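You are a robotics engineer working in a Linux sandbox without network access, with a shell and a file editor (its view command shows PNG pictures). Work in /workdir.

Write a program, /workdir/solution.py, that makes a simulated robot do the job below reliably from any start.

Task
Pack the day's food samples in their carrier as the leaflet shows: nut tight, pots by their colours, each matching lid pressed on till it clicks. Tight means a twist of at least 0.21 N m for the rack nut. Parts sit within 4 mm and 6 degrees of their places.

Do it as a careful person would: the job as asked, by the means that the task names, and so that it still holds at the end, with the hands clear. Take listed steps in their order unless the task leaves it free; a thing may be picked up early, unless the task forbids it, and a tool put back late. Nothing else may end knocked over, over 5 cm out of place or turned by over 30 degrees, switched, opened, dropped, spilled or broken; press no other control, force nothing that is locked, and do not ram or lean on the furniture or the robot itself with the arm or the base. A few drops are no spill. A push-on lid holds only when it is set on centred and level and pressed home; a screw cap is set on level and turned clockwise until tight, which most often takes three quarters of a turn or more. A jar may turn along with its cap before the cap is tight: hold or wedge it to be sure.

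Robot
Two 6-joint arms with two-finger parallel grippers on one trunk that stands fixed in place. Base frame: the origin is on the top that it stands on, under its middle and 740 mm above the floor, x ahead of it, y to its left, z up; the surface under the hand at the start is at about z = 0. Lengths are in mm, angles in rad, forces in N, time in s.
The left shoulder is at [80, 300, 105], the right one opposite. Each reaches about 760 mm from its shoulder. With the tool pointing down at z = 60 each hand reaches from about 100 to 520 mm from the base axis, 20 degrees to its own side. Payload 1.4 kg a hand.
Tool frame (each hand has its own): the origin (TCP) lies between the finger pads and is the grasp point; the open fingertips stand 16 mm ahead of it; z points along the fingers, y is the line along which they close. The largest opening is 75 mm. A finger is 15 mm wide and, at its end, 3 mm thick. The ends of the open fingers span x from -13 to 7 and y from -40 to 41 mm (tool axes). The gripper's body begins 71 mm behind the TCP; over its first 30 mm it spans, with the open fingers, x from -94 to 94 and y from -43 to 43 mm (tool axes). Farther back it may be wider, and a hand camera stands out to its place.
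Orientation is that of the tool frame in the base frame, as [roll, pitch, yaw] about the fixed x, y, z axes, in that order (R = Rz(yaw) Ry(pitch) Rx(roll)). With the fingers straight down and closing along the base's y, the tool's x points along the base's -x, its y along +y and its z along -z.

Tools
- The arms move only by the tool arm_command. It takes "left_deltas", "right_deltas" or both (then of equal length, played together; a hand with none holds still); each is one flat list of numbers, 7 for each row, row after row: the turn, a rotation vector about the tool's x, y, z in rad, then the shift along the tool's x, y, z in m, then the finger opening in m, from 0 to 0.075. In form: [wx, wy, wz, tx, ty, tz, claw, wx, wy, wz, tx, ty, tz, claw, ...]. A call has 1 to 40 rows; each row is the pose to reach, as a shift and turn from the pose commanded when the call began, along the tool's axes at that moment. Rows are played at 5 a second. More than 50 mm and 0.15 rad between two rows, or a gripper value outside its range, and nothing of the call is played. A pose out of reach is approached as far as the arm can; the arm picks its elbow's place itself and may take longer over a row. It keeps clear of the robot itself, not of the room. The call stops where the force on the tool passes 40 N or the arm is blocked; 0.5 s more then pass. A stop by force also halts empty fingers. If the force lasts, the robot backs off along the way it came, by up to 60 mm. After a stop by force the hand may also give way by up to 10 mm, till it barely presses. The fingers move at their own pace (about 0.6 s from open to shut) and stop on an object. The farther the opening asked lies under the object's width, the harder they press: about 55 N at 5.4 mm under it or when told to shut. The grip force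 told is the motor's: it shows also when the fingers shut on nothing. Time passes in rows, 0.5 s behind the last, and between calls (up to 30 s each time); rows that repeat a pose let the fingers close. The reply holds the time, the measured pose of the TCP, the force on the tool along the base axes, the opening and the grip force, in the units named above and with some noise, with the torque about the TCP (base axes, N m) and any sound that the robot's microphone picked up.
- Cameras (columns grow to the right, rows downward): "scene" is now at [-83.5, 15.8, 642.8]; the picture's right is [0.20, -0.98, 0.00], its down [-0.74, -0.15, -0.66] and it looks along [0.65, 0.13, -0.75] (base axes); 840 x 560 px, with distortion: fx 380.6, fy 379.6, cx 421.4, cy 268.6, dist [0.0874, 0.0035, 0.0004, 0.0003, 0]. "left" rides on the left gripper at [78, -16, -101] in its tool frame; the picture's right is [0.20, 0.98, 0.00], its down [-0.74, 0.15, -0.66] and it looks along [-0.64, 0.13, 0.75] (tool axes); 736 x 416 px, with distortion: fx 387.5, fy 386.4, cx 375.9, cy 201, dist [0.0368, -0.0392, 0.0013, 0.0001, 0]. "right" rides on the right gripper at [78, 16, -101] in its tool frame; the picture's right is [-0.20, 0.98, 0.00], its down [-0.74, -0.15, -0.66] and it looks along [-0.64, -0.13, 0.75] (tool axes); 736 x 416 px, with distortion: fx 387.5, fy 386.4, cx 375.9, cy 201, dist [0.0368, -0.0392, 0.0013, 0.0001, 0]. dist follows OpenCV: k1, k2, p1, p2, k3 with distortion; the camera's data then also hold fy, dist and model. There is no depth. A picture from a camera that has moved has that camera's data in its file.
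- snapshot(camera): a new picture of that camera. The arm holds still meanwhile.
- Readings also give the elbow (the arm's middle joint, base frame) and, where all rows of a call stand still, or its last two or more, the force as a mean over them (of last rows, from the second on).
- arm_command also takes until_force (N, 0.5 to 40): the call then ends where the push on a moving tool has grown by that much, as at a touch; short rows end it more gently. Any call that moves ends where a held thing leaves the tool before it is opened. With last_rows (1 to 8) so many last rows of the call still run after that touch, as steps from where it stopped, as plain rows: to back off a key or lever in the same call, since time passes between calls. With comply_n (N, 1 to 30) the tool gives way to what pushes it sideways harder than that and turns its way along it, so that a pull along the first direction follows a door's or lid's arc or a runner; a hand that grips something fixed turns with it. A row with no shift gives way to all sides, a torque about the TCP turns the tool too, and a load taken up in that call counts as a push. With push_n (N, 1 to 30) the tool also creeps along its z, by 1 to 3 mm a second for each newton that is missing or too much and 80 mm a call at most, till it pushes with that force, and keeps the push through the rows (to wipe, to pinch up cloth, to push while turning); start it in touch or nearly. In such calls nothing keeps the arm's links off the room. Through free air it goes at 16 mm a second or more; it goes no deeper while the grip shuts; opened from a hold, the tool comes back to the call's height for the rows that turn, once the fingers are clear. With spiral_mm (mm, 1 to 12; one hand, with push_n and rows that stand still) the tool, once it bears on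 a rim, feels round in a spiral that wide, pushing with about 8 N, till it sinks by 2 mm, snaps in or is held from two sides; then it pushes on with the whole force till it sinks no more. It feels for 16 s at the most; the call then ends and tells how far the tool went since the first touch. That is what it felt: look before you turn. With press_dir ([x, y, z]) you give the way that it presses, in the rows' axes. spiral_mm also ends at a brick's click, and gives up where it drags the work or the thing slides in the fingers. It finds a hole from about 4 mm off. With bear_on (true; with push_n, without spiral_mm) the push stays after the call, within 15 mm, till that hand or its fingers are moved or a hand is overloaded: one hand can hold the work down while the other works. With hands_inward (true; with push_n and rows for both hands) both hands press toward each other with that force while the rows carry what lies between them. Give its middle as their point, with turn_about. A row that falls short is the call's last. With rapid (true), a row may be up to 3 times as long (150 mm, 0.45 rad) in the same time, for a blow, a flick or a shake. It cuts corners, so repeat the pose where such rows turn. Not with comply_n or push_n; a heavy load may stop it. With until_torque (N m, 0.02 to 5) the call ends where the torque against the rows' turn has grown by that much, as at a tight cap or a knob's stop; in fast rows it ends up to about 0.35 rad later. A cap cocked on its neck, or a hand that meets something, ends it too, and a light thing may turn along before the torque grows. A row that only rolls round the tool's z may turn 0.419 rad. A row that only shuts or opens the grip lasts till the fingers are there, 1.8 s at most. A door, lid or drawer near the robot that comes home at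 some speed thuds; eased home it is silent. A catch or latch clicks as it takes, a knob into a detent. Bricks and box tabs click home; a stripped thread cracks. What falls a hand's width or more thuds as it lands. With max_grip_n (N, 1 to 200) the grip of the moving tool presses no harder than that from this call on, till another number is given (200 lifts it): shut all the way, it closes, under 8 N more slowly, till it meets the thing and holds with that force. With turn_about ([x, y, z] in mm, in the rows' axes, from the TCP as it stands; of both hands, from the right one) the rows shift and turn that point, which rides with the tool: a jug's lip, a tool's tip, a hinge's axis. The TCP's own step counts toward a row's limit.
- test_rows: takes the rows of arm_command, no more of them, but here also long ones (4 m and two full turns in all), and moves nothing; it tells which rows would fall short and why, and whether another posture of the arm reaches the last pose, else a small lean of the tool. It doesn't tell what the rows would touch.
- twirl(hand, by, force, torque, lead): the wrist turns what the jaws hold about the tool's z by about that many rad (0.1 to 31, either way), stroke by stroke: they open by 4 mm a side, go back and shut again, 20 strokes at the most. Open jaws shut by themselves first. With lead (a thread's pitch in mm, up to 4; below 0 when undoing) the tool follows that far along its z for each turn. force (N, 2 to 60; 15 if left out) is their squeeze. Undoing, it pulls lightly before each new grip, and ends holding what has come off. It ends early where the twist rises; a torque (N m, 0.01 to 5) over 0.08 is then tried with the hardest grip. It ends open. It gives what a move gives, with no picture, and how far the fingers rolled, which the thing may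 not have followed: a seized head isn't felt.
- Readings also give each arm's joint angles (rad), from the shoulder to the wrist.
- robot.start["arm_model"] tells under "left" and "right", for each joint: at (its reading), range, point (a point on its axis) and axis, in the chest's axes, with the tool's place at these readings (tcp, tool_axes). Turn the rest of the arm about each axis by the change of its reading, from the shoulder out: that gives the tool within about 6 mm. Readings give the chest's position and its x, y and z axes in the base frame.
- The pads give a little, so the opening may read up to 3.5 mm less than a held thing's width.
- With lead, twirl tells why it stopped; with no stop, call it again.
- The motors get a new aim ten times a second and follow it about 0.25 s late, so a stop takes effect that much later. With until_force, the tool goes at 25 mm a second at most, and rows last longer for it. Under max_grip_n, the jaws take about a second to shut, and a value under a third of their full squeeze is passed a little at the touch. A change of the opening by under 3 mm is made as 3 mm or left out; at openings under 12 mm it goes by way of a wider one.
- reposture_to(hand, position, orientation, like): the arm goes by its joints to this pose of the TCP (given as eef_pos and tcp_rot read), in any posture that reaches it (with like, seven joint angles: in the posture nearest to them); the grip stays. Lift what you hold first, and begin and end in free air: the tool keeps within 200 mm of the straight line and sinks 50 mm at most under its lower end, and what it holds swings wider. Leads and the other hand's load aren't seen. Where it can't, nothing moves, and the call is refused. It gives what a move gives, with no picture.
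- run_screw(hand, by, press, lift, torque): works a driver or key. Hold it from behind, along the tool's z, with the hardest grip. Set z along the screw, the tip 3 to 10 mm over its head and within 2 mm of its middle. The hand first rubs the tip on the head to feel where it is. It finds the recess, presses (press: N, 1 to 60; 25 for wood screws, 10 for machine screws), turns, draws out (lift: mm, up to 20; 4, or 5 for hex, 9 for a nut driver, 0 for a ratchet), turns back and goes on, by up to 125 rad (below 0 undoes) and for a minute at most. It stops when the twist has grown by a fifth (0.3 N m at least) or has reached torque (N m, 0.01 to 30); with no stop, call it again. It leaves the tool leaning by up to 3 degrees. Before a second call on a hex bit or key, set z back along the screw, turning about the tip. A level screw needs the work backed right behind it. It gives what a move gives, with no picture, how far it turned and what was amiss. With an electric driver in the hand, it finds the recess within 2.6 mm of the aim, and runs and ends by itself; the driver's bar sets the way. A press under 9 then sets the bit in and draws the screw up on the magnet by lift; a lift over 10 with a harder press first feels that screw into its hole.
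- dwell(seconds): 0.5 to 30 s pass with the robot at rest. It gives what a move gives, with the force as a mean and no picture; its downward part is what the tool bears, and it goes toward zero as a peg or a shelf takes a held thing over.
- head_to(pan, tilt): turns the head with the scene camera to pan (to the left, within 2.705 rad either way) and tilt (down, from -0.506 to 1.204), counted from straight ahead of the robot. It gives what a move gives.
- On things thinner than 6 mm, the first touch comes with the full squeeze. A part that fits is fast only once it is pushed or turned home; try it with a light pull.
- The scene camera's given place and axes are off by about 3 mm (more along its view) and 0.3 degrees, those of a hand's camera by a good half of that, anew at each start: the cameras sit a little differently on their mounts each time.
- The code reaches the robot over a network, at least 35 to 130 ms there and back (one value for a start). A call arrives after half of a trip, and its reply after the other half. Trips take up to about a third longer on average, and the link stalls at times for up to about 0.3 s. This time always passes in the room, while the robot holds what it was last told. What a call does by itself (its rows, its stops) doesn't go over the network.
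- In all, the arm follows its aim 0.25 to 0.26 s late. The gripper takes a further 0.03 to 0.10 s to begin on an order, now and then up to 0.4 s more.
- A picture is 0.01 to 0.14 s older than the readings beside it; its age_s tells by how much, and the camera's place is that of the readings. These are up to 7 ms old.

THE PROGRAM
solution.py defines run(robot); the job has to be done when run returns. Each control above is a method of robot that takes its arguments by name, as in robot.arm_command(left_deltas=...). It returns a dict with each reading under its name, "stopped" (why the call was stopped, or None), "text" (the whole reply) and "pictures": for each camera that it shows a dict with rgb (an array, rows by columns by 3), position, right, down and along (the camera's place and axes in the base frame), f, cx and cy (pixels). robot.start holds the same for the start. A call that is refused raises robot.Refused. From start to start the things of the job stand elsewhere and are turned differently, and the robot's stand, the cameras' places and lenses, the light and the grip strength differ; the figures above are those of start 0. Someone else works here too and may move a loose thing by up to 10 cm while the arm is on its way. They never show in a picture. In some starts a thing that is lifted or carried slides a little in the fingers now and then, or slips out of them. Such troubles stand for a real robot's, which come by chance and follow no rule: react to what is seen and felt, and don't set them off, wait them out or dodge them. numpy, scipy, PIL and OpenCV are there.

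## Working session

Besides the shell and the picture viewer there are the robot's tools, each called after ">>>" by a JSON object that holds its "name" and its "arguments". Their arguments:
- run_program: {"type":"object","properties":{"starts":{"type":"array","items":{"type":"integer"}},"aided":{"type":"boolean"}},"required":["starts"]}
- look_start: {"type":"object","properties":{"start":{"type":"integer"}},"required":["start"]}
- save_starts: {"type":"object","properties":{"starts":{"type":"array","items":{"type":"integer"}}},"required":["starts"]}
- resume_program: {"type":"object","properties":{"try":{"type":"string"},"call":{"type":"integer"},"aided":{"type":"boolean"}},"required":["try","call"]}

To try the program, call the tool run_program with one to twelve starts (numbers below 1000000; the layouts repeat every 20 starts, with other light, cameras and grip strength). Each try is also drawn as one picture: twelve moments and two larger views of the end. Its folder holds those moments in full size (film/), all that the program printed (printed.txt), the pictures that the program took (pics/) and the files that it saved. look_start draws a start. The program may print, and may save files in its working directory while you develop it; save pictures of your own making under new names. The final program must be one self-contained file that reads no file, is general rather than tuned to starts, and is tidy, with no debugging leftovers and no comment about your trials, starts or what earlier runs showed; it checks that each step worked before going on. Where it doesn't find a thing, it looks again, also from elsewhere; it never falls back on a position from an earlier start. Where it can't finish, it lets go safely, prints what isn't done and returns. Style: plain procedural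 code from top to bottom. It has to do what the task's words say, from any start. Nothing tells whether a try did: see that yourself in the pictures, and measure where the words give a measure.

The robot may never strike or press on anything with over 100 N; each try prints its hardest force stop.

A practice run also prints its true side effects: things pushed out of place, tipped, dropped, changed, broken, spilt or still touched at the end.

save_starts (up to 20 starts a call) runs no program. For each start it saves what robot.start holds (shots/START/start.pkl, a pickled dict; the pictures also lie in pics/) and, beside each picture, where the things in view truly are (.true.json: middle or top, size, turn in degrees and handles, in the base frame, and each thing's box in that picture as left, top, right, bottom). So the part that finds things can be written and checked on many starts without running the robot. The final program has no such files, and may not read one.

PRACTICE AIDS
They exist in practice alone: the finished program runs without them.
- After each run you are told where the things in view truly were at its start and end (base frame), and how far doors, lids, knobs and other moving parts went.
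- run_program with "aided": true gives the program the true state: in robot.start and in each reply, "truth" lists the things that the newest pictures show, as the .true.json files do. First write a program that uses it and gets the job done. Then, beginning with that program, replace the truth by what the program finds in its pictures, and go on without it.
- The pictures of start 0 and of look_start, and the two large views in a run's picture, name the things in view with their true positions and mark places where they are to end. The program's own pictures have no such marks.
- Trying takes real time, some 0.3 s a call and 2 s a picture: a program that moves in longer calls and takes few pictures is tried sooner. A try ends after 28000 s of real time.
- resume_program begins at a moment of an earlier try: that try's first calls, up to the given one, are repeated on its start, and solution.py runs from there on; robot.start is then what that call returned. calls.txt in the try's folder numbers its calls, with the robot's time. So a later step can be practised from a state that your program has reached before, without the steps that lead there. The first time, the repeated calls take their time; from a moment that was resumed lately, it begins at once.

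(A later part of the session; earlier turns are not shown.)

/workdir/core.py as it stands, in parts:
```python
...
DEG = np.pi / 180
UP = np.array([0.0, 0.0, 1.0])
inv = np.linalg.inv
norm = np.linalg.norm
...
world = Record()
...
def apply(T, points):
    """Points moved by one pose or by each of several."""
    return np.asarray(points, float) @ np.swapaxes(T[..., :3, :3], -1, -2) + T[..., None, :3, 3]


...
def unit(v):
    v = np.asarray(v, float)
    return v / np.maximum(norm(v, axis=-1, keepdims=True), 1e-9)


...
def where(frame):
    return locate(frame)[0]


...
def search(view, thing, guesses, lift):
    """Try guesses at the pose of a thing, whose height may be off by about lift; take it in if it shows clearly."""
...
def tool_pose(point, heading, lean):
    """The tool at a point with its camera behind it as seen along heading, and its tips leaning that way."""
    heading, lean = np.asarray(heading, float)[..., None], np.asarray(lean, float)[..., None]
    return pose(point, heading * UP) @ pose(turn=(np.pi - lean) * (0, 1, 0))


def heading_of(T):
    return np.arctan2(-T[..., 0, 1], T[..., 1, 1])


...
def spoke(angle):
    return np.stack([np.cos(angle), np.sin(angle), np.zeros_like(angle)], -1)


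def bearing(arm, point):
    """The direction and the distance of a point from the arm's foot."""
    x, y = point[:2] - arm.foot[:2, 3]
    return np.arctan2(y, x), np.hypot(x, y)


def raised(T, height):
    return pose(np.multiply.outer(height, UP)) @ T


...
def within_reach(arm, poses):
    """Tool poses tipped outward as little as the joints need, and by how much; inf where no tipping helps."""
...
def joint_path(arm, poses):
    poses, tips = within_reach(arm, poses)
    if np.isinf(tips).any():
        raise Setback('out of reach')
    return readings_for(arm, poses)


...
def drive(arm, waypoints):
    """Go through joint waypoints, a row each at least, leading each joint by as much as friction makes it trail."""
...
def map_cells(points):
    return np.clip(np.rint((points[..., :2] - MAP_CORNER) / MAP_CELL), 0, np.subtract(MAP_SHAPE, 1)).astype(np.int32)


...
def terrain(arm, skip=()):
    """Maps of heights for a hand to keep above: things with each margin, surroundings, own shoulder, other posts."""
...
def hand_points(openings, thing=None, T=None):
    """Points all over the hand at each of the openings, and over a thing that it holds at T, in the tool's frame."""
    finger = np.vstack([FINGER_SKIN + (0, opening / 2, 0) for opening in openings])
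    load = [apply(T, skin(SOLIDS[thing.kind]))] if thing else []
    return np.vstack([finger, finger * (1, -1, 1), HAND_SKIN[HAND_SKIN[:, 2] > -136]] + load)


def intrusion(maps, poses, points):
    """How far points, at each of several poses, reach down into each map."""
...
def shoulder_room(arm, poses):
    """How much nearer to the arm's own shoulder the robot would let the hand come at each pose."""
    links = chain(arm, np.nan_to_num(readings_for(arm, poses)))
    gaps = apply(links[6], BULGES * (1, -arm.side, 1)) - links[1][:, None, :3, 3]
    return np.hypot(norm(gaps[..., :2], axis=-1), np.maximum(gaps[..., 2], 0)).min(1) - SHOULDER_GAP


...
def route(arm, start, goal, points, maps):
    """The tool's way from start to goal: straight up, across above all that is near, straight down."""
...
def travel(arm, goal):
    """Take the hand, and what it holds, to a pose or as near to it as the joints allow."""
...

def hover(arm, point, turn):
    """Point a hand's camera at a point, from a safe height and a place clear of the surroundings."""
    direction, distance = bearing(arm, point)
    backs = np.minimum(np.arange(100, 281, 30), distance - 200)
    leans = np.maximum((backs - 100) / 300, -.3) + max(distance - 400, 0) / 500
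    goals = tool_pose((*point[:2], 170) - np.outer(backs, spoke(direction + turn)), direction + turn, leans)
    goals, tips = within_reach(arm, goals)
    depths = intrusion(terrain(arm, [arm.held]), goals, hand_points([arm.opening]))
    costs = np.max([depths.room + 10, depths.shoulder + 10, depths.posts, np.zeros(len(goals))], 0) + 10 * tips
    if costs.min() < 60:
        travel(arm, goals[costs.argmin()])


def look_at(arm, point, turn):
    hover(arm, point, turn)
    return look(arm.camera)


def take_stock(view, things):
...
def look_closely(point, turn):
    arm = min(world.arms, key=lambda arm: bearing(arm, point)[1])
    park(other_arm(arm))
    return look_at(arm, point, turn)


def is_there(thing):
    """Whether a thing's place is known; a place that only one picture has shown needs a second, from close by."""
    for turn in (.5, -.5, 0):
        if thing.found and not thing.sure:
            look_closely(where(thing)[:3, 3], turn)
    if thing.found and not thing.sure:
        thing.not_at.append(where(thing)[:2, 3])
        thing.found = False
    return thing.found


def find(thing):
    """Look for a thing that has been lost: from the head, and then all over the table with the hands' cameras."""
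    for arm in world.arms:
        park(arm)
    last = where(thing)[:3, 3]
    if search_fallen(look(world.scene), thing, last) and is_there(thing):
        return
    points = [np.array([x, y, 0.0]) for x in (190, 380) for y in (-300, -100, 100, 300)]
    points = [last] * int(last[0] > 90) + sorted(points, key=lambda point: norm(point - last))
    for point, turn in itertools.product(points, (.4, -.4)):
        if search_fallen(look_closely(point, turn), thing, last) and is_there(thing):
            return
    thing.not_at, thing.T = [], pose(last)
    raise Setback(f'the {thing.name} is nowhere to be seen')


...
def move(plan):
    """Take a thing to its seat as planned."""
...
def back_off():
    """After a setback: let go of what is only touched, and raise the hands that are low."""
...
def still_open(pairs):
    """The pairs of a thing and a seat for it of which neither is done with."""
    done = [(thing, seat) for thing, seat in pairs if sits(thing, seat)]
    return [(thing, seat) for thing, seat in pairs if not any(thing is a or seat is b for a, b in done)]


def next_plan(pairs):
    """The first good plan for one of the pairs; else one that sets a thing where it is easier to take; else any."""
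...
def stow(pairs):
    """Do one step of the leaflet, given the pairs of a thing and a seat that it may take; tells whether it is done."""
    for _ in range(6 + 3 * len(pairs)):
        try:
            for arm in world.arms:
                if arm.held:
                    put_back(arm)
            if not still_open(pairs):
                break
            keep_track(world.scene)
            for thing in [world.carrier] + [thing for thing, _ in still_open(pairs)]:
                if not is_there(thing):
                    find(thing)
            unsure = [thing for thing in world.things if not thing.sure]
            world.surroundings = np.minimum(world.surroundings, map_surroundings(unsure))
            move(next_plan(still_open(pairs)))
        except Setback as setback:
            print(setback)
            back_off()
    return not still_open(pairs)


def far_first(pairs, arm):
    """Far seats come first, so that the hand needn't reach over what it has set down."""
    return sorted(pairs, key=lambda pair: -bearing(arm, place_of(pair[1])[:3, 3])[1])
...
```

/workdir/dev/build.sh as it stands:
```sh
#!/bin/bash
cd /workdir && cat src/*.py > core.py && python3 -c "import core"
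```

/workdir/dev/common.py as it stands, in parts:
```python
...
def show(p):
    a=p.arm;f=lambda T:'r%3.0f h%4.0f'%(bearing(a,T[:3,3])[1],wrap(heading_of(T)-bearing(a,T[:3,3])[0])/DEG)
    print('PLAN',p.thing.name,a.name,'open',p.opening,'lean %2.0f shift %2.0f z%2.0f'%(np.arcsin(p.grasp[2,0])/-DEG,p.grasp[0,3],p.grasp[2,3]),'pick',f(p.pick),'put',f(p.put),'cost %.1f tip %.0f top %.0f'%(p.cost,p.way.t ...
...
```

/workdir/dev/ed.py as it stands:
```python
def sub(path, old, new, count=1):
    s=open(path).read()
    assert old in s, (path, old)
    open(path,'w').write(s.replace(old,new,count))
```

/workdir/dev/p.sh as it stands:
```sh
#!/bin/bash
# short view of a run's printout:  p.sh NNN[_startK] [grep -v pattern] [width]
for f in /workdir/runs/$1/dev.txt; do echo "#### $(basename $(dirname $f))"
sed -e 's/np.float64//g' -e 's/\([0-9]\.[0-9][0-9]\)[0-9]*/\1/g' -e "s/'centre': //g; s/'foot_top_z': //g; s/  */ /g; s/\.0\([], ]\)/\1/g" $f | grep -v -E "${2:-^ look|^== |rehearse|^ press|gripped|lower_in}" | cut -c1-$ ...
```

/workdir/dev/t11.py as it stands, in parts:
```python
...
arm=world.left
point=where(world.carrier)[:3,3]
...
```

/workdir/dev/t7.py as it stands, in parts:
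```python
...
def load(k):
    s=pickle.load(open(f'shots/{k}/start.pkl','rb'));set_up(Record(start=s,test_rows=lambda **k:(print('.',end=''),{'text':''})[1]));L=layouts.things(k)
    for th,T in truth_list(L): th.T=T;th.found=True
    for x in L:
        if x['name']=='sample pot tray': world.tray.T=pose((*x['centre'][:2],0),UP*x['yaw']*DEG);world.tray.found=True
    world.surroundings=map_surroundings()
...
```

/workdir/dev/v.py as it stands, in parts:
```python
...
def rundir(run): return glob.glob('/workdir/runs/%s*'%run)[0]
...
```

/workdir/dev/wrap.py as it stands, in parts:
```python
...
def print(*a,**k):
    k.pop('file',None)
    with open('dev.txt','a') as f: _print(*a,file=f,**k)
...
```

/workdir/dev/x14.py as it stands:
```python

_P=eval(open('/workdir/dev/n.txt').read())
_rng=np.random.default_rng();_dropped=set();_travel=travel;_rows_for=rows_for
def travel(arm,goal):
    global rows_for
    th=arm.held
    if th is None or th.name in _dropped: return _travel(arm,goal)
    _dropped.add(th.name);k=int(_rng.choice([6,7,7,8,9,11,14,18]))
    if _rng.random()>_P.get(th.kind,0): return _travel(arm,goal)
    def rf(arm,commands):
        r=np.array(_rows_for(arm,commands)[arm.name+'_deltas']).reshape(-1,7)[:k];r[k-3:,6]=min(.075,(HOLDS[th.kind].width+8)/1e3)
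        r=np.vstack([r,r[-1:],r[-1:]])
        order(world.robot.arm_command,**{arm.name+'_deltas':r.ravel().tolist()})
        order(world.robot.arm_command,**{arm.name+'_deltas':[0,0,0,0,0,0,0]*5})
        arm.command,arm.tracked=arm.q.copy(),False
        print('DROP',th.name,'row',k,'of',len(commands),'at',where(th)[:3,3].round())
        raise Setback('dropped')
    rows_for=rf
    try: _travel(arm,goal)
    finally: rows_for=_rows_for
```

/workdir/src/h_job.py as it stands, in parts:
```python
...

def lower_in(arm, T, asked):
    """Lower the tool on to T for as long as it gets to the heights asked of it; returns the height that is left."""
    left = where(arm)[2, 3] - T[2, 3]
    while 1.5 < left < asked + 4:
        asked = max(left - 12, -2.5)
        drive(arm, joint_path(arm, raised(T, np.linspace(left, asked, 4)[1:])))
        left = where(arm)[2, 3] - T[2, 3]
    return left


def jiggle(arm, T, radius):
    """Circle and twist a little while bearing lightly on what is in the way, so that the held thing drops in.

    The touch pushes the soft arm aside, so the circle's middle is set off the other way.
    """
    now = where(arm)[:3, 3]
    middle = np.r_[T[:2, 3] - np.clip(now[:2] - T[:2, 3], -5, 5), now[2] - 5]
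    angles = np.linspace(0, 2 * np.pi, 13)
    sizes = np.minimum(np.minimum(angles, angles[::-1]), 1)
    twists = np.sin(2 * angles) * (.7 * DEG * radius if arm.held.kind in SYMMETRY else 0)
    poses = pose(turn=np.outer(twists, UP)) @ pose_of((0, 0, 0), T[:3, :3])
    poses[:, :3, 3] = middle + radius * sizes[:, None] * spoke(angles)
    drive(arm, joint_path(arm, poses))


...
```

View /workdir/v/m.png

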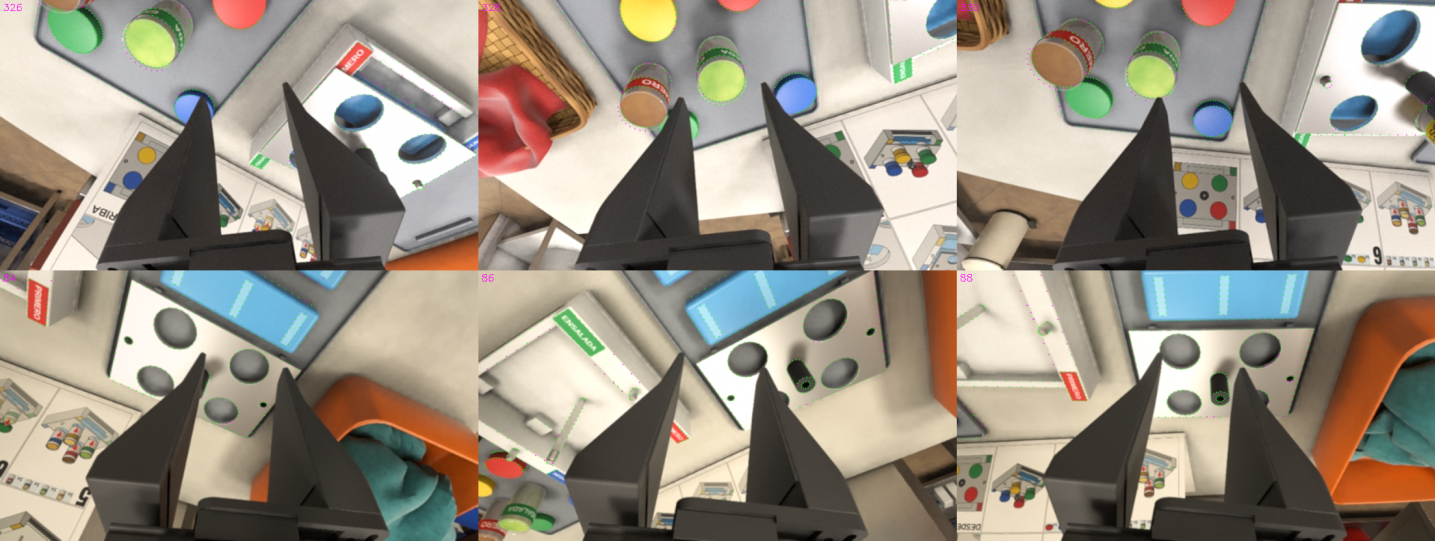

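```bash
cd /workdir; cat > /tmp/e3.py <<'E'
import sys; sys.path.insert(0,'dev')
from ed import sub
B,C,D,E,F,G,H=['src/'+n+'.py' for n in 'b_shapes c_filter d_vision e_move f_plan g_find h_job'.split()]
a=open(G).read();i=a.index('def hover(');j=a.index('def look_at(')
a=a[:i]+'''def hover(arm, point, turn):
    """Point a hand's camera at a point from a safe place, turned from the arm's direction as nearly as asked."""
    direction, distance = bearing(arm, point)
    backs, turns, heights = np.reshape(np.meshgrid(np.arange(10, 281, 30), np.arange(-7, 8) * .3, (170, 130)), (3, -1))
    headings = direction + turn + turns
    leans = np.maximum(backs - 100, 0) / 300 + max(distance - 400, 0) / 500
    places = point * (1, 1, 0) + np.outer(heights, UP) - backs[:, None] * spoke(headings)
    goals, tips = within_reach(arm, tool_pose(places, headings, leans))
    depths = intrusion(terrain(arm, [arm.held]), goals, hand_points([arm.opening]))
    crowding = np.max([depths.room + 10, depths.shoulder + 10, depths.posts, 20 - shoulder_room(arm, goals)], 0).clip(0)
    off_centre = norm(unit(apply(inv(goals @ arm.mount), [point])[:, 0, :2].T.T) * 0 + apply(inv(goals @ arm.mount), [point])[:, 0, :2], axis=1)
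    return
'''+a[j:]
E
cat > /tmp/e3.py <<'E'
import sys; sys.path.insert(0,'dev')
from ed import sub
B,C,D,E,F,G,H=['src/'+n+'.py' for n in 'b_shapes c_filter d_vision e_move f_plan g_find h_job'.split()]
a=open(G).read();i=a.index('def hover(');j=a.index('def look_at(')
a=a[:i]+'''def hover(arm, point, turn):
    """Point a hand's camera at a point from a safe place, turned from the arm's direction as nearly as asked."""
    direction, distance = bearing(arm, point)
    backs, turns, drops = np.reshape(np.meshgrid(np.arange(10, 281, 30), np.arange(-7, 8) * .3, (0, 40)), (3, -1))
    headings = direction + turn + turns
    leans = np.maximum(backs - 100, 0) / 300 + max(distance - 400, 0) / 500
    places = (*point[:2], 170) - np.outer(drops, UP) - backs[:, None] * spoke(headings)
    goals, tips = within_reach(arm, tool_pose(places, headings, leans))
    depths = intrusion(terrain(arm, [arm.held]), goals, hand_points([arm.opening]))
    costs = np.max([depths.room + 10, depths.shoulder + 10, depths.posts, 20 - shoulder_room(arm, goals)], 0).clip(0)
    sight = unit(apply(inv(goals @ arm.mount), [point])[:, 0])
    costs += 100 * np.maximum(np.abs(sight[:, 1]) - .28, 0) + 10 * tips
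    costs += 5 * np.abs(turns) + np.abs(backs - 100) / 40 + drops / 10
    if costs.min() < 60:
        travel(arm, goals[costs.argmin()])


'''+a[j:]
i=a.index('def is_there(');j=a.index('def find(')
a=a[:i]+'''def is_there(thing):
    """Whether a thing's place is known.  A new place is checked from close by; outside the work area it has to show."""
    answers = [look_closely(where(thing)[:3, 3], turn).shows[thing.name]
               for turn in (.5, -.5) if thing.found and not thing.sure]
    place = where(thing)[:2, 3]
    if answers and not thing.sure and (False in answers or world.surroundings[tuple(map_cells(place))] > 0):
        thing.not_at.append(place)
        thing.found = False
    return thing.found


'''+a[j:]
open(G,'w').write(a)
sub(H,'''    for _ in range(6 + 3 * len(pairs)):
        try:
''','''    setbacks = []
    for _ in range(6 + 3 * len(pairs)):
        try:
''')
sub(H,'''            move(next_plan(still_open(pairs)))
        except Setback as setback:
            print(setback)
            back_off()
''','''            move(next_plan(still_open(pairs)))
            setbacks = []
        except Setback as setback:
            print(setback)
            back_off()
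            setbacks.append(str(setback))
            if setbacks.count(str(setback)) == 4:
                break
''')
E
python3 /tmp/e3.py; dev/build.sh; cat > dev/t22.py <<'E'
"""offline: hover choices for all things in the surveyed state of runs"""
import sys; sys.path.insert(0,'dev')
from v import *
import re
for run in sys.argv[1:]:
    d=rundir(run);n=int(re.search(r'checkpoint (\d+) surveyed',open(d+'/dev.txt').read())[1])
    vars(world).clear();vars(world).update(pickle.load(open(d+'/state_%03d.pkl'%n,'rb')));out=[]
    for th in [world.carrier,*world.packs,world.rack,world.nut,world.pots['blue'],world.pots['yellow'],world.lids['green']]:
        p=where(th)[:3,3];arm=min(world.arms,key=lambda arm: bearing(arm,p)[1]);s='%s r%d'%(th.name[:5],bearing(arm,p)[1])
        for turn in (.5,-.5):
            g=[];core.travel=lambda a,T:g.append(T);t0=time.time();hover(arm,p,turn)
            if not g: s+=' NONE';continue
            T=g[0];u=unit(apply(inv(T@arm.mount),[p])[0]);way=route(arm,where(arm),T,hand_points([75]),terrain(arm))
            s+=' (h%d z%d r%d y%.2f c%.0f)'%((heading_of(T)-bearing(arm,p)[0])/DEG,T[2,3],bearing(arm,T[:3,3])[1],u[1],way.cost)
        out.append(s)
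    print(run,'t %.1f'%(time.time()-t0));print('\n'.join('   '+a+' | '+b for a,b in zip(out[::2],out[1::2])))
E
python3 dev/t22.py 031_start33 031_start45 031_start42; cat runs/02[789]*/dev.txt | awk '/^PLAN/{split($0,a," "); nm=(a[2]=="cold")?"cp" a[4]:((a[3]=="pot"||a[3]=="lid")?substr(a[2],1,1) a[3]:a[2])} /^  gripped/{h=1} /lower_in|slipped/{h=0} h&&/look [0-9]+ (left|right)/{n++; if(index($0,"!!" nm " ")) {m++; print nm, $2} else if(!index($0," " nm " ")) {k++; kk[nm]++}} END{print n,m,k; for(x in kk) print x,kk[x]}'
```

```text
031_start33 t 0.2
   carri r346 (h28 z170 r263 y-0.14 c2) (h-28 z170 r263 y-0.14 c2) | cold  r181 (h28 z170 r124 y-0.26 c2) (h-28 z170 r124 y-0.29 c2)
   cold  r120 (h81 z170 r143 y-0.01 c2) (h-81 z170 r143 y-0.03 c2) | rack r285 (h28 z170 r203 y-0.11 c2) (h-28 z170 r203 y-0.11 c2)
   nut r137 (h28 z130 r104 y-0.24 c2) (h-28 z130 r104 y-0.24 c2) | blue  r103 (h99 z170 r152 y0.03 c2) (h-99 z170 r152 y0.08 c2)
   yello r111 (h81 z170 r136 y-0.03 c2) (h-82 z170 r136 y0.04 c2) | green r303 (h28 z170 r221 y-0.13 c2) (h-28 z170 r221 y-0.13 c2)
031_start45 t 0.2
   carri r349 (h28 z170 r266 y-0.13 c2) (h-28 z170 r266 y-0.13 c2) | cold  r199 (h28 z170 r141 y-0.24 c2) (h-28 z170 r141 y-0.26 c2)
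   cold  r127 (h80 z170 r148 y-0.03 c2) (h-80 z170 r148 y-0.06 c2) | rack r308 (h28 z170 r226 y-0.11 c2) (h-28 z170 r226 y-0.11 c2)
   nut r209 (h27 z170 r130 y-0.23 c2) (h-28 z170 r151 y-0.27 c2) | blue  r173 (h45 z170 r126 y-0.17 c2) (h-28 z130 r116 y-0.14 c2)
   yello r151 (h28 z130 r117 y-0.23 c2) (h-28 z130 r117 y-0.23 c2) | green r351 (h28 z170 r268 y-0.17 c2) (h-28 z170 r268 y-0.16 c2)
031_start42 t 0.3
   carri r360 (h28 z170 r276 y-0.16 c2) (h-28 z170 r276 y-0.17 c2) | cold  r193 (h28 z170 r135 y-0.27 c2) (h-27 z170 r115 y-0.25 c2)
   cold  r264 (h28 z170 r183 y-0.15 c2) (h-28 z170 r183 y-0.18 c2) | rack r374 (h28 z170 r290 y-0.14 c2) (h-28 z170 r290 y-0.15 c2)
   nut r307 (h28 z170 r224 y-0.13 c2) (h-28 z170 r224 y-0.13 c2) | blue  r257 (h28 z170 r175 y-0.15 c2) (h-28 z170 r175 y-0.14 c2)
   yello r207 (h28 z170 r149 y-0.24 c2) (h-28 z170 r128 y-0.17 c2) | green r393 (h28 z170 r309 y-0.15 c2) (h-28 z170 r309 y-0.14 c2)
glid 429
glid 368
glid 377
glid 369
561 4 
```

```bash
cd /workdir; python3 - <<'E'
import sys; sys.path.insert(0,'dev')
from ed import sub
sub('src/g_find.py',"""    costs += 5 * np.abs(turns) + np.abs(backs - 100) / 40 + drops / 10
""","""    costs += 5 * np.abs(turns) + np.abs(backs - 100) / 40 + drops / 10
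    costs += np.maximum(180 - norm(places[:, :2] - arm.foot[:2, 3], axis=1), 0) / 8
""")
E
dev/build.sh; python3 dev/t22.py 031_start33 031_start45; for r in runs/029* runs/030* runs/031*; do echo -n "$(basename $r): "; dev/p.sh $(basename $r) '^ look' 200 | awk '/^PLAN cold/{printf " || %s %s l%s sh%s %s%s", $4,$5,$9,$11,$(NF-9),$(NF-8)} /^PLAN rack/{exit} /slanted/{s=$0; sub(/.*off /,"",s); sub(/ F.*/,"",s); printf " %s", s} /^JIGGLE/{printf " J%s",$NF} /^STUCK/{printf " STUCK"}'; echo; done | sed 's/\[ /[/g; s/ \]/]/g' | cut -c1-230
```

```text
031_start33 t 0.4
   carri r346 (h28 z170 r263 y-0.14 c2) (h-28 z170 r263 y-0.14 c2) | cold  r181 (h80 z170 r192 y-0.11 c2) (h-80 z170 r192 y-0.11 c2)
   cold  r120 (h99 z170 r166 y0.06 c2) (h-98 z170 r166 y-0.04 c2) | rack r285 (h28 z170 r203 y-0.11 c2) (h-28 z170 r203 y-0.11 c2)
   nut r137 (h97 z170 r180 y-0.07 c2) (h-80 z170 r155 y-0.07 c2) | blue  r103 (h99 z170 r152 y0.03 c2) (h-99 z170 r152 y0.08 c2)
   yello r111 (h81 z170 r136 y-0.03 c2) (h-98 z170 r158 y0.03 c2) | green r303 (h28 z170 r221 y-0.13 c2) (h-28 z170 r221 y-0.13 c2)
031_start45 t 0.2
   carri r349 (h28 z170 r266 y-0.13 c2) (h-28 z170 r266 y-0.13 c2) | cold  r199 (h63 z170 r177 y-0.12 c2) (h-63 z170 r177 y-0.13 c2)
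   cold  r127 (h98 z170 r172 y0.02 c2) (h-98 z170 r172 y-0.04 c2) | rack r308 (h28 z170 r226 y-0.11 c2) (h-28 z170 r226 y-0.11 c2)
   nut r209 (h63 z170 r186 y-0.14 c2) (h-63 z170 r186 y-0.11 c2) | blue  r173 (h80 z170 r184 y-0.11 c2) (h-80 z170 r184 y-0.08 c2)
   yello r151 (h81 z170 r181 y-0.04 c2) (h-81 z170 r181 y-0.01 c2) | green r351 (h28 z170 r268 y-0.17 c2) (h-28 z170 r268 y-0.16 c2)
029_start34:  || 1 left l5 sh29 putr422 [0.3 0.3 22.5] || 2 left l0 sh24 putr362 || 2 left l5 sh35 putr371 [1.8 2. 20.8]
029_start35:  || 1 left l15 sh46 putr486 [-0.6 -1. 32.6] J2 J4 || 2 left l5 sh29 putr421 [-1.7 -0.3 23.9] J2 J4
029_start36:  || 1 left l5 sh29 putr370 [-0.8 -1.7 21.3] || 2 left l0 sh24 putr320 [1.2 -0.1 21.7]
029_start37:  || 1 left l5 sh29 putr398 [1.8 1.4 21.8] || 2 left l0 sh24 putr348 [1.5 -0.2 20.8]
029_start38:  || 1 left l0 sh24 putr385 [1. 0.3 22.1] || 2 left l-5 sh19 putr343 [1.1 -0.1 21.3]
029_start59:  || 1 left l0 sh24 putr426 [-1.2 -1.1 22.6] J2 J4 || 2 left l-25 sh34 r203h || 2 left l-10 sh20 putr347 [-0.9 -0.9 21.7]
030_start41:  || 1 left l0 sh24 putr387 [1.4 0.4 20.9] || 2 left l5 sh35 putr356 [0.3 1. 21.9]
030_start42:  || 1 left l5 sh29 putr405 [-2.3 0.9 21.2] || 2 left l0 sh24 putr364 [-1.9 -2.7 23.] J2 J4
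030_start45:  || 1 left l5 sh35 putr403 [1.1 0.3 23.2] || 2 left l0 sh24 putr344 [1. 0.8 20.6]
030_start47:  || 1 right l30 sh-46 putr338 [-1.8 -2.6 20.2] || 2 left l10 sh34 putr437 [-1.2 -0.4 22.9]
031_start33:  || 1 left l5 sh23 putr416 [-1.5 -0.1 21.1] || 2 left l-10 sh32 r197h || 2 left l0 sh24 putr385 [0. 0.4 23.6]
031_start34:  || 1 left l5 sh29 putr422 [1.4 1.5 24.5] || 2 left l0 sh24 putr362 [0.7 1.5 21.3]
031_start35:  || 1 left l10 sh34 putr479 [-1.1 -0.7 34.1] J2 J4 STUCK [-0.5 -0.6 33.8] J2 J4 || 2 left l5 sh29 putr423 [-1.4 -1.1 21.6]
031_start36:  || 1 left l10 sh34 putr375 || 1 left l0 sh24 putr367 [-0.4 -1.2 22.3] || 2 left l0 sh24 putr321 [0.2 0.2 21.7]
031_start37:  || 1 left l0 sh24 putr344 || 1 left l10 sh34 putr353 || 2 right l35 sh-41 putr312 || 2 right l0 sh24 putr372 [1.1 -4.1 20.2] || 1 left l0 sh24 putr313 [1.7 0.9 21.8]
031_start41:  || 1 left l0 sh24 putr388 [1.1 0.9 20.8] || 2 left l5 sh35 putr357 [-0.2 -0.6 21.9]
031_start42:  || 1 left l5 sh29 putr406 || 1 left l0 sh24 putr365 [-0.6 -2.2 21.1] J2 || 2 left l30 sh-40 putr349 [-0.3 -2.1 21.7]
031_start45:  || 1 left l0 sh24 putr394 || 2 left l5 sh35 putr402
```

```bash
cd /workdir; dev/p.sh 031_start35 '^ look' 200 | sed -n '/^PLAN cold pack 1/,/placed/p' | cut -c1-170; dev/p.sh 029_start35 '^ look|^==' 200 | sed -n '/^PLAN cold pack 1/,/^PLAN rack/p' | grep -v rehearse | cut -c1-170
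```

```text
PLAN cold pack 1 left open 68 lean 10 shift 34 z26 pick r251 h -73 put r479 h 44 cost 4.5 tip 10 top 154 
 rehearse at 22: track [ 0.2 -0.1 0.6] miss [0. 0.6 0.4] rot [0.1 0. 0.4] trim [ 0. -5. -0. -1. 2. 4.]
 rehearse at 0: track [0.5 0.4 1.2] miss [0.4 0.3 1. ] rot [-0.1 -0.1 -0.1] trim [-2. -3. 1. -3. 0. 0.]
 gripped 49.4
== checkpoint 50 gripped t=150 cpu 29
 rehearse at 52: track [ -1. 0.7 -12.3] miss [ -0.6 -0.3 -12.9] rot [1.1 0.9 0. ] trim [ -2. -18. -19. 10. 3. 1.]
 rehearse at 45: track [-0.7 0. 0.2] miss [-0.7 0.3 0.4] rot [0.1 0. 0.2] trim [ -1. -16. -21. 9. 5. 4.]
 lower_in slanted: off [-1.1 -0.7 34.1] F [-7.7, 6.6, -4.7]
 lower_in left 34.7 off [-1.5 -0.6 34.7]
JIGGLE cold pack 1 2
== checkpoint 59 jiggle t=176 cpu 30
 lower_in left 39.1 off [ 3. -1.6 39.1]
JIGGLE cold pack 1 4
== checkpoint 60 jiggle t=179 cpu 30
 lower_in left 33 off [-0.5 -1.2 33. ]
STUCK cold pack 1
 cold pack 1: true [382, -22] z[42, 66] yaw 2 tilt 1 est [382.2 -21.1 42.9] yaw -178.3
== checkpoint 62 stuck t=185 cpu 30
 rehearse at 52: track [ 0.1 -0.4 7.1] miss [0.2 0.5 7.8] rot [-0.6 -0.6 0.1] trim [ -1. -5. -11. 2. 3. 3.]
 rehearse at 45: track [-0.1 0.7 -5.8] miss [ 0. 0.6 -6.2] rot [ 0.5 0.6 -0.2] trim [ -2. -19. -9. 2. 1. -2.]
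 rehearse at 45: track [-0.3 -0.4 -2.7] miss [-0.2 -0.6 -2.7] rot [0.2 0.1 0.1] trim [ -1. -20. -16. 7. 3. 0.]
 rehearse at 45: track [ 0.6 -0.9 0.8] miss [ 0.4 -0.7 0.6] rot [0. 0. 0.2] trim [ 0. -23. -9. 2. 3. 3.]
 lower_in slanted: off [-0.5 -0.6 33.8] F [-2.3, 2.1, -1.4]
 lower_in left 34.4 off [-1. -0.6 34.4]
JIGGLE cold pack 1 2
== checkpoint 74 jiggle t=211 cpu 31
 lower_in left 39 off [ 2.7 -1. 39. ]
JIGGLE cold pack 1 4
== checkpoint 75 jiggle t=215 cpu 31
 lower_in left 0.4 off [-0.5 -0. 0.4]
 placed [ 0. 0.5 -0.3] tilt 0.2 SITS cold pack 1: true [382, -21] z[10, 32] yaw 2 tilt 0
PLAN cold pack 1 left open 68 lean 15 shift 46 z26 pick r254 h -71 put r486 h 43 cost 5.3 tip 6 top 149 
 gripped 49.4
 lower_in slanted: off [-0.6 -1. 32.6] F [-7.5, 7.2, -4.7]
 lower_in left 33.5 off [-1.1 -0.9 33.5]
JIGGLE cold pack 1 2
 lower_in left 39.1 off [ 3.8 -0.6 39.1]
JIGGLE cold pack 1 4
 lower_in left 0 off [-0.6 -1.2 0. ]
 placed [-0.3 1.4 -0.6] tilt 0.1 SITS cold pack 1: true [382, -22] z[10, 32] yaw 2 tilt 0
PLAN cold pack 2 left open 68 lean 5 shift 29 z25 pick r180 h -69 put r421 h 36 cost 1.6 tip 4 top 141 
 gripped 49.4
 lower_in slanted: off [-1.7 -0.3 23.9] F [-4.1, 3, -3]
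 lower_in left 10.8 off [-0.9 -2.9 10.8]
JIGGLE cold pack 2 2
 lower_in left 10.9 off [ 0.2 -1.9 10.9]
JIGGLE cold pack 2 4
 lower_in left -0.1 off [-0.2 -0.6 -0.1]
 placed [-0.4 1. -0.4] tilt 0.2 SITS cold pack 2: true [380, 58] z[10, 32] yaw 2 tilt 0
PLAN rack left open 46 lean 15 shift 0 z27 pick r352 h 21 put r424 h -32 cost 2.4 tip 0 top 145 
```

```bash
cd /workdir; python3 - <<'E'
import sys; sys.path.insert(0,'dev')
from ed import sub
H='src/h_job.py'
sub(H,'''def lower_in(arm, T, asked):
    """Lower the tool on to T for as long as it gets to the heights asked of it; returns the height that is left."""
    left = where(arm)[2, 3] - T[2, 3]
    while 1.5 < left < asked + 4:
        asked = max(left - 12, -2.5)
        drive(arm, joint_path(arm, raised(T, np.linspace(left, asked, 4)[1:])))
''','''def free_lag(arm, T):
    """How far above its aim friction alone may leave the tool; that grows with the reach."""
    return 4 + max(bearing(arm, T[:3, 3])[1] - 370, 0) / 12


def lower_in(arm, T, asked):
    """Lower the tool on to T for as long as it gets to the heights asked of it; returns the height that is left."""
    left, lag = where(arm)[2, 3] - T[2, 3], free_lag(arm, T)
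    while 1.5 < left < asked + lag:
        asked = max(left - lag - 8, 1.4 - lag)
        drive(arm, joint_path(arm, raised(T, np.linspace(left, asked, int((left - asked) / 5) + 3)[1:])))
''')
sub(H,"now[2] - 5]","now[2] - free_lag(arm, T) - 1]")
E
echo "dict(pack=.4,rack=.4,nut=.6,pot=.35,lid=.3)" > dev/n.txt; dev/mk.sh dev/x14.py
```

```text
(no output)
```

>>> {"name": "run_program", "arguments": {"starts": [33,35,45,59,42,47], "aided": true}}

```text
start 33: the program ran to its end; ended at 2324 s after 671 calls; force stops 0; side effects: none; picture: runs/032_start33/film.png
truly, at the start (base frame, mm): sample carrier middle [263.0, -19.0, 53.0], turned 98.0 degrees; cold pack middle [153.0, 220.0, 15.0], turned -90.0 degrees; cold pack middle [225.0, 220.0, 15.0], turned -90.0 degrees; pot rack middle [335.0, 220.0, 33.0], turned -90.0 degrees; lentil sample pot middle [290.0, -350.0, 37.0], turned -90.0 degrees; omelette sample pot middle [160.0, -270.0, 37.0], turned -90.0 degrees; salad sample pot middle [290.0, -270.0, 37.0], turned -90.0 degrees; rack nut middle [160.0, -205.0, 11.0], turned -90.0 degrees; red pot lid middle [225.0, -230.0, 10.0], turned -90.0 degrees; blue pot lid middle [370.0, -198.0, 10.0], turned 1.0 degrees; green pot lid middle [360.0, -350.0, 10.0], turned -90.0 degrees; yellow pot lid middle [225.0, -315.0, 10.0], turned -90.0 degrees; sample pot tray middle [265.0, -280.0, 5.0], turned -90.0 degrees; teal t-shirt middle [357.0, 459.0, 48.0], its own corners (two of the hem, then the upper outer ends) [[366.0, 365.0, 8.0], [339.0, 469.0, 6.0], [486.0, 378.0, 16.0], [298.0, 390.0, 5.0]], the middle of its top edge [390.0, 569.0, 9.0], 12% lying open; cold pack tray middle [265.0, 220.0, 6.0], turned -90.0 degrees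; laundry basket middle [380.0, 467.0, 43.0], turned -90.0 degrees
truly, at the end (base frame, mm): sample carrier middle [263.0, -19.0, 53.0], turned 98.0 degrees; cold pack middle [224.0, -27.0, 21.0], turned -82.0 degrees; pot rack middle [264.0, -19.0, 71.0], turned -82.0 degrees; lentil sample pot middle [301.0, -294.0, 26.0], turned -6.0 degrees; omelette sample pot middle [217.0, 21.0, 65.0], turned 119.0 degrees; salad sample pot middle [310.0, -60.0, 65.0], turned -178.0 degrees; custard sample pot middle [297.0, 33.0, 65.0], turned 115.0 degrees; rack nut middle [263.0, -19.0, 98.0], turned -2.0 degrees; red pot lid middle [225.0, -230.0, 10.0], turned -90.0 degrees; blue pot lid middle [370.0, -198.0, 10.0], turned 1.0 degrees; green pot lid middle [360.0, -350.0, 10.0], turned -90.0 degrees; yellow pot lid middle [225.0, -315.0, 10.0], turned -90.0 degrees; red napkin middle [223.0, -545.0, 25.0], its own corners [[170.0, -453.0, 6.0], [170.0, -598.0, 7.0], [250.0, -637.0, 49.0], [284.0, -457.0, 6.0]], 35% lying open; cane basket middle [195.0, -528.0, 20.0], turned -90.0 degrees; teal t-shirt middle [357.0, 459.0, 48.0], its own corners (two of the hem, then the upper outer ends) [[366.0, 365.0, 8.0], [339.0, 469.0, 6.0], [486.0, 378.0, 16.0], [298.0, 390.0, 5.0]], the middle of its top edge [390.0, 569.0, 9.0], 12% lying open; laundry basket middle [380.0, 467.0, 43.0], turned -90.0 degrees

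start 35: the program ran to its end; ended at 1236 s after 359 calls; force stops 0; side effects: none; picture: runs/032_start35/film.png
truly, at the start (base frame, mm): sample carrier middle [381.0, 19.0, 53.0], turned -178.0 degrees; cold pack middle [231.0, 268.0, 15.0], turned -88.0 degrees; cold pack middle [303.0, 270.0, 15.0], turned -88.0 degrees; pot rack middle [413.0, 275.0, 33.0], turned -88.0 degrees; lentil sample pot middle [382.0, -288.0, 37.0], turned -85.0 degrees; omelette sample pot middle [245.0, -219.0, 37.0], turned -85.0 degrees; salad sample pot middle [375.0, -208.0, 37.0], turned -85.0 degrees; custard sample pot middle [252.0, -299.0, 37.0], turned -85.0 degrees; rack nut middle [240.0, -154.0, 11.0], turned -85.0 degrees; red pot lid middle [307.0, -174.0, 10.0], turned -85.0 degrees; blue pot lid middle [440.0, -152.0, 10.0], turned -85.0 degrees; green pot lid middle [452.0, -281.0, 10.0], turned -85.0 degrees; yellow pot lid middle [314.0, -258.0, 10.0], turned -85.0 degrees; cold pack tray middle [343.0, 272.0, 6.0], turned -88.0 degrees; sample pot tray middle [351.0, -220.0, 5.0], turned -85.0 degrees; teal t-shirt middle [457.0, 509.0, 48.0], its own corners (two of the hem, then the upper outer ends) [[466.0, 415.0, 8.0], [439.0, 519.0, 6.0], [586.0, 428.0, 16.0], [398.0, 440.0, 5.0]], the middle of its top edge [490.0, 619.0, 9.0], 12% lying open
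truly, at the end (base frame, mm): sample carrier middle [381.0, 19.0, 53.0], turned -178.0 degrees; cold pack middle [381.0, 59.0, 21.0], turned 2.0 degrees; cold pack middle [384.0, -20.0, 21.0], turned 2.0 degrees; pot rack middle [382.0, 20.0, 71.0], turned -178.0 degrees; lentil sample pot middle [382.0, -288.0, 37.0], turned -85.0 degrees; omelette sample pot middle [245.0, -219.0, 37.0], turned -85.0 degrees; salad sample pot middle [375.0, -208.0, 37.0], turned -85.0 degrees; custard sample pot middle [252.0, -299.0, 37.0], turned -85.0 degrees; rack nut middle [264.0, -90.0, 13.0], turned 0.0 degrees; red pot lid middle [307.0, -174.0, 10.0], turned -85.0 degrees; blue pot lid middle [440.0, -152.0, 10.0], turned -85.0 degrees; green pot lid middle [452.0, -281.0, 10.0], turned -85.0 degrees; yellow pot lid middle [314.0, -258.0, 10.0], turned -85.0 degrees; cane basket middle [295.0, -478.0, 20.0], turned -90.0 degrees; red napkin middle [323.0, -495.0, 25.0], its own corners [[270.0, -403.0, 6.0], [270.0, -548.0, 7.0], [350.0, -587.0, 49.0], [384.0, -407.0, 6.0]], 35% lying open; teal t-shirt middle [457.0, 509.0, 48.0], its own corners (two of the hem, then the upper outer ends) [[466.0, 415.0, 8.0], [439.0, 519.0, 6.0], [586.0, 428.0, 16.0], [398.0, 440.0, 5.0]], the middle of its top edge [490.0, 619.0, 9.0], 12% lying open

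start 45: the program ran to its end; ended at 1840 s after 534 calls; force stops 0; side effects: none; picture: runs/032_start45/film.png
truly, at the start (base frame, mm): sample carrier middle [258.0, 10.0, 53.0], turned -96.0 degrees; cold pack middle [186.0, 266.0, 15.0], turned -94.0 degrees; cold pack middle [258.0, 261.0, 15.0], turned -94.0 degrees; pot rack middle [367.0, 254.0, 33.0], turned -94.0 degrees; lentil sample pot middle [340.0, -300.0, 37.0], turned -90.0 degrees; omelette sample pot middle [210.0, -220.0, 37.0], turned -90.0 degrees; salad sample pot middle [340.0, -220.0, 37.0], turned -90.0 degrees; custard sample pot middle [210.0, -300.0, 37.0], turned -90.0 degrees; rack nut middle [210.0, -155.0, 11.0], turned -90.0 degrees; red pot lid middle [275.0, -180.0, 10.0], turned -90.0 degrees; blue pot lid middle [410.0, -170.0, 10.0], turned -90.0 degrees; green pot lid middle [410.0, -300.0, 10.0], turned -90.0 degrees; yellow pot lid middle [275.0, -265.0, 10.0], turned -90.0 degrees; cold pack tray middle [298.0, 259.0, 6.0], turned -94.0 degrees; sample pot tray middle [315.0, -230.0, 5.0], turned -90.0 degrees; teal t-shirt middle [407.0, 509.0, 48.0], its own corners (two of the hem, then the upper outer ends) [[416.0, 415.0, 8.0], [389.0, 519.0, 6.0], [536.0, 428.0, 16.0], [348.0, 440.0, 5.0]], the middle of its top edge [440.0, 619.0, 9.0], 12% lying open
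truly, at the end (base frame, mm): sample carrier middle [258.0, 10.0, 53.0], turned -96.0 degrees; cold pack middle [299.0, 4.0, 21.0], turned -96.0 degrees; cold pack middle [218.0, 14.0, 21.0], turned -95.0 degrees; pot rack middle [258.0, 9.0, 71.0], turned -96.0 degrees; lentil sample pot middle [301.0, 51.0, 65.0], turned -30.0 degrees; omelette sample pot middle [210.0, -220.0, 37.0], turned -90.0 degrees; salad sample pot middle [343.0, -186.0, 26.0], turned -2.0 degrees; custard sample pot middle [210.0, -300.0, 37.0], turned -90.0 degrees; rack nut middle [258.0, 10.0, 98.0], turned 174.0 degrees; red pot lid middle [275.0, -180.0, 10.0], turned -90.0 degrees; blue pot lid middle [410.0, -170.0, 10.0], turned -90.0 degrees; green pot lid middle [410.0, -300.0, 10.0], turned -90.0 degrees; yellow pot lid middle [275.0, -265.0, 10.0], turned -90.0 degrees; red napkin middle [273.0, -495.0, 25.0], its own corners [[220.0, -403.0, 6.0], [220.0, -548.0, 7.0], [300.0, -587.0, 49.0], [334.0, -407.0, 6.0]], 35% lying open; cane basket middle [245.0, -478.0, 20.0], turned -90.0 degrees; teal t-shirt middle [407.0, 509.0, 48.0], its own corners (two of the hem, then the upper outer ends) [[416.0, 415.0, 8.0], [389.0, 519.0, 6.0], [536.0, 428.0, 16.0], [348.0, 440.0, 5.0]], the middle of its top edge [440.0, 619.0, 9.0], 12% lying open

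start 59: the program ran to its end; ended at 905 s after 285 calls; force stops 0; side effects: none; picture: runs/032_start59/film.png
truly, at the start (base frame, mm): sample carrier middle [255.0, -27.0, 53.0], turned -160.0 degrees; cold pack middle [153.0, 244.0, 15.0], turned -90.0 degrees; cold pack middle [225.0, 220.0, 15.0], turned -90.0 degrees; pot rack middle [335.0, 220.0, 33.0], turned -90.0 degrees; lentil sample pot middle [290.0, -350.0, 37.0], turned -90.0 degrees; omelette sample pot middle [160.0, -270.0, 37.0], turned -90.0 degrees; salad sample pot middle [290.0, -270.0, 37.0], turned -90.0 degrees; custard sample pot middle [160.0, -350.0, 37.0], turned -90.0 degrees; rack nut middle [160.0, -205.0, 11.0], turned -90.0 degrees; red pot lid middle [225.0, -230.0, 10.0], turned -90.0 degrees; blue pot lid middle [360.0, -220.0, 10.0], turned -90.0 degrees; green pot lid middle [360.0, -350.0, 10.0], turned -90.0 degrees; yellow pot lid middle [225.0, -315.0, 10.0], turned -90.0 degrees; sample pot tray middle [265.0, -280.0, 5.0], turned -90.0 degrees; teal t-shirt middle [357.0, 459.0, 48.0], its own corners (two of the hem, then the upper outer ends) [[366.0, 365.0, 8.0], [339.0, 469.0, 6.0], [486.0, 378.0, 16.0], [298.0, 390.0, 5.0]], the middle of its top edge [390.0, 569.0, 9.0], 12% lying open; cold pack tray middle [265.0, 220.0, 6.0], turned -90.0 degrees
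truly, at the end (base frame, mm): sample carrier middle [255.0, -27.0, 53.0], turned -160.0 degrees; cold pack middle [240.0, 9.0, 21.0], turned 20.0 degrees; cold pack middle [270.0, -63.0, 21.0], turned -160.0 degrees; pot rack middle [255.0, -27.0, 71.0], turned 20.0 degrees; lentil sample pot middle [290.0, -350.0, 37.0], turned -90.0 degrees; omelette sample pot middle [160.0, -270.0, 37.0], turned -90.0 degrees; salad sample pot middle [290.0, -270.0, 37.0], turned -90.0 degrees; custard sample pot middle [160.0, -350.0, 37.0], turned -90.0 degrees; rack nut middle [251.0, -106.0, 33.0], turned -133.0 degrees; red pot lid middle [225.0, -230.0, 10.0], turned -90.0 degrees; blue pot lid middle [360.0, -220.0, 10.0], turned -90.0 degrees; green pot lid middle [360.0, -350.0, 10.0], turned -90.0 degrees; yellow pot lid middle [225.0, -315.0, 10.0], turned -90.0 degrees; red napkin middle [223.0, -545.0, 25.0], its own corners [[170.0, -453.0, 6.0], [170.0, -598.0, 7.0], [250.0, -637.0, 49.0], [284.0, -457.0, 6.0]], 35% lying open; cane basket middle [195.0, -528.0, 20.0], turned -90.0 degrees; teal t-shirt middle [357.0, 459.0, 48.0], its own corners (two of the hem, then the upper outer ends) [[366.0, 365.0, 8.0], [339.0, 469.0, 6.0], [486.0, 378.0, 16.0], [298.0, 390.0, 5.0]], the middle of its top edge [390.0, 569.0, 9.0], 12% lying open

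start 42: the program ran to its end; ended at 2215 s after 775 calls; force stops 0; side effects: cane basket was pushed out of place; picture: runs/032_start42/film.png
truly, at the start (base frame, mm): sample carrier middle [363.0, 102.0, 53.0], turned -3.0 degrees; cold pack middle [246.0, 349.0, 15.0], turned -83.0 degrees; cold pack middle [318.0, 357.0, 15.0], turned -83.0 degrees; pot rack middle [427.0, 370.0, 33.0], turned -83.0 degrees; lentil sample pot middle [375.0, -205.0, 37.0], turned -91.0 degrees; omelette sample pot middle [246.0, -122.0, 37.0], turned -91.0 degrees; salad sample pot middle [376.0, -125.0, 37.0], turned -91.0 degrees; custard sample pot middle [245.0, -201.0, 37.0], turned -91.0 degrees; rack nut middle [248.0, -57.0, 11.0], turned -91.0 degrees; red pot lid middle [312.0, -83.0, 10.0], turned -91.0 degrees; blue pot lid middle [470.0, -59.0, 10.0], turned -128.0 degrees; green pot lid middle [444.0, -206.0, 10.0], turned -91.0 degrees; yellow pot lid middle [310.0, -168.0, 10.0], turned -91.0 degrees; cold pack tray middle [358.0, 362.0, 6.0], turned -83.0 degrees; red napkin middle [323.0, -395.0, 25.0], its own corners [[270.0, -303.0, 6.0], [270.0, -448.0, 7.0], [350.0, -487.0, 49.0], [384.0, -307.0, 6.0]], 35% lying open; cane basket middle [295.0, -378.0, 20.0], turned -90.0 degrees
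truly, at the end (base frame, mm): sample carrier middle [305.0, -2.0, 53.0], turned -21.0 degrees; pot rack middle [305.0, -2.0, 71.0], turned 158.0 degrees; lentil sample pot middle [276.0, 51.0, 65.0], turned 87.0 degrees; omelette sample pot middle [361.0, 17.0, 65.0], turned -129.0 degrees; salad sample pot middle [247.0, -22.0, 65.0], turned 34.0 degrees; custard sample pot middle [332.0, -56.0, 65.0], turned 77.0 degrees; rack nut middle [305.0, -2.0, 98.0], turned -63.0 degrees; red pot lid middle [276.0, 51.0, 97.0], turned -78.0 degrees; blue pot lid middle [361.0, 17.0, 97.0], turned 141.0 degrees; green pot lid middle [247.0, -22.0, 97.0], turned -106.0 degrees; yellow pot lid middle [332.0, -56.0, 97.0], turned -49.0 degrees; red napkin middle [284.0, -485.0, 24.0], its own corners [[231.0, -393.0, 6.0], [231.0, -539.0, 7.0], [311.0, -578.0, 48.0], [343.0, -391.0, 6.0]], 35% lying open; cane basket middle [256.0, -469.0, 20.0], turned -90.0 degrees; cold pack tray middle [358.0, 362.0, 6.0], turned -83.0 degrees; teal t-shirt middle [457.0, 609.0, 48.0], its own corners (two of the hem, then the upper outer ends) [[466.0, 515.0, 8.0], [439.0, 619.0, 6.0], [586.0, 528.0, 16.0], [398.0, 540.0, 5.0]], the middle of its top edge [490.0, 719.0, 9.0], 12% lying open; laundry basket middle [480.0, 617.0, 43.0], turned -90.0 degrees

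start 47: the program ran to its end; ended at 1783 s after 567 calls; force stops 0; side effects: none; picture: runs/032_start47/film.png
truly, at the start (base frame, mm): sample carrier middle [338.0, -22.0, 53.0], turned -10.0 degrees; cold pack middle [229.0, 218.0, 15.0], turned -89.0 degrees; cold pack middle [301.0, 219.0, 15.0], turned -89.0 degrees; pot rack middle [411.0, 220.0, 33.0], turned -89.0 degrees; lentil sample pot middle [374.0, -348.0, 37.0], turned -90.0 degrees; omelette sample pot middle [244.0, -269.0, 37.0], turned -90.0 degrees; salad sample pot middle [374.0, -268.0, 37.0], turned -90.0 degrees; custard sample pot middle [244.0, -349.0, 37.0], turned -90.0 degrees; rack nut middle [252.0, -186.0, 11.0], turned -117.0 degrees; red pot lid middle [309.0, -228.0, 10.0], turned -90.0 degrees; blue pot lid middle [413.0, -199.0, 10.0], turned 173.0 degrees; green pot lid middle [459.0, -339.0, 10.0], turned 127.0 degrees; yellow pot lid middle [309.0, -313.0, 10.0], turned -90.0 degrees; sample pot tray middle [349.0, -278.0, 5.0], turned -90.0 degrees; cold pack tray middle [341.0, 219.0, 6.0], turned -89.0 degrees; teal t-shirt middle [457.0, 459.0, 48.0], its own corners (two of the hem, then the upper outer ends) [[466.0, 365.0, 8.0], [439.0, 469.0, 6.0], [586.0, 378.0, 16.0], [398.0, 390.0, 5.0]], the middle of its top edge [490.0, 569.0, 9.0], 12% lying open
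truly, at the end (base frame, mm): sample carrier middle [338.0, -22.0, 53.0], turned -10.0 degrees; cold pack middle [332.0, -60.0, 21.0], turned 170.0 degrees; pot rack middle [337.0, -22.0, 70.0], turned 171.0 degrees; lentil sample pot middle [299.0, 26.0, 65.0], turned 11.0 degrees; omelette sample pot middle [389.0, 9.0, 65.0], turned -76.0 degrees; salad sample pot middle [371.0, -216.0, 26.0], turned -177.0 degrees; custard sample pot middle [376.0, -69.0, 65.0], turned -83.0 degrees; rack nut middle [338.0, -22.0, 98.0], turned 44.0 degrees; red pot lid middle [309.0, -228.0, 10.0], turned -90.0 degrees; blue pot lid middle [435.0, -196.0, 10.0], turned 178.0 degrees; green pot lid middle [459.0, -339.0, 10.0], turned 127.0 degrees; yellow pot lid middle [309.0, -313.0, 10.0], turned -90.0 degrees; cane basket middle [295.0, -528.0, 20.0], turned -90.0 degrees; red napkin middle [323.0, -545.0, 25.0], its own corners [[270.0, -453.0, 6.0], [270.0, -598.0, 7.0], [350.0, -637.0, 49.0], [384.0, -457.0, 6.0]], 35% lying open; teal t-shirt middle [457.0, 459.0, 48.0], its own corners (two of the hem, then the upper outer ends) [[466.0, 365.0, 8.0], [439.0, 469.0, 6.0], [586.0, 378.0, 16.0], [398.0, 390.0, 5.0]], the middle of its top edge [490.0, 569.0, 9.0], 12% lying open; laundry basket middle [480.0, 467.0, 43.0], turned -90.0 degrees
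```

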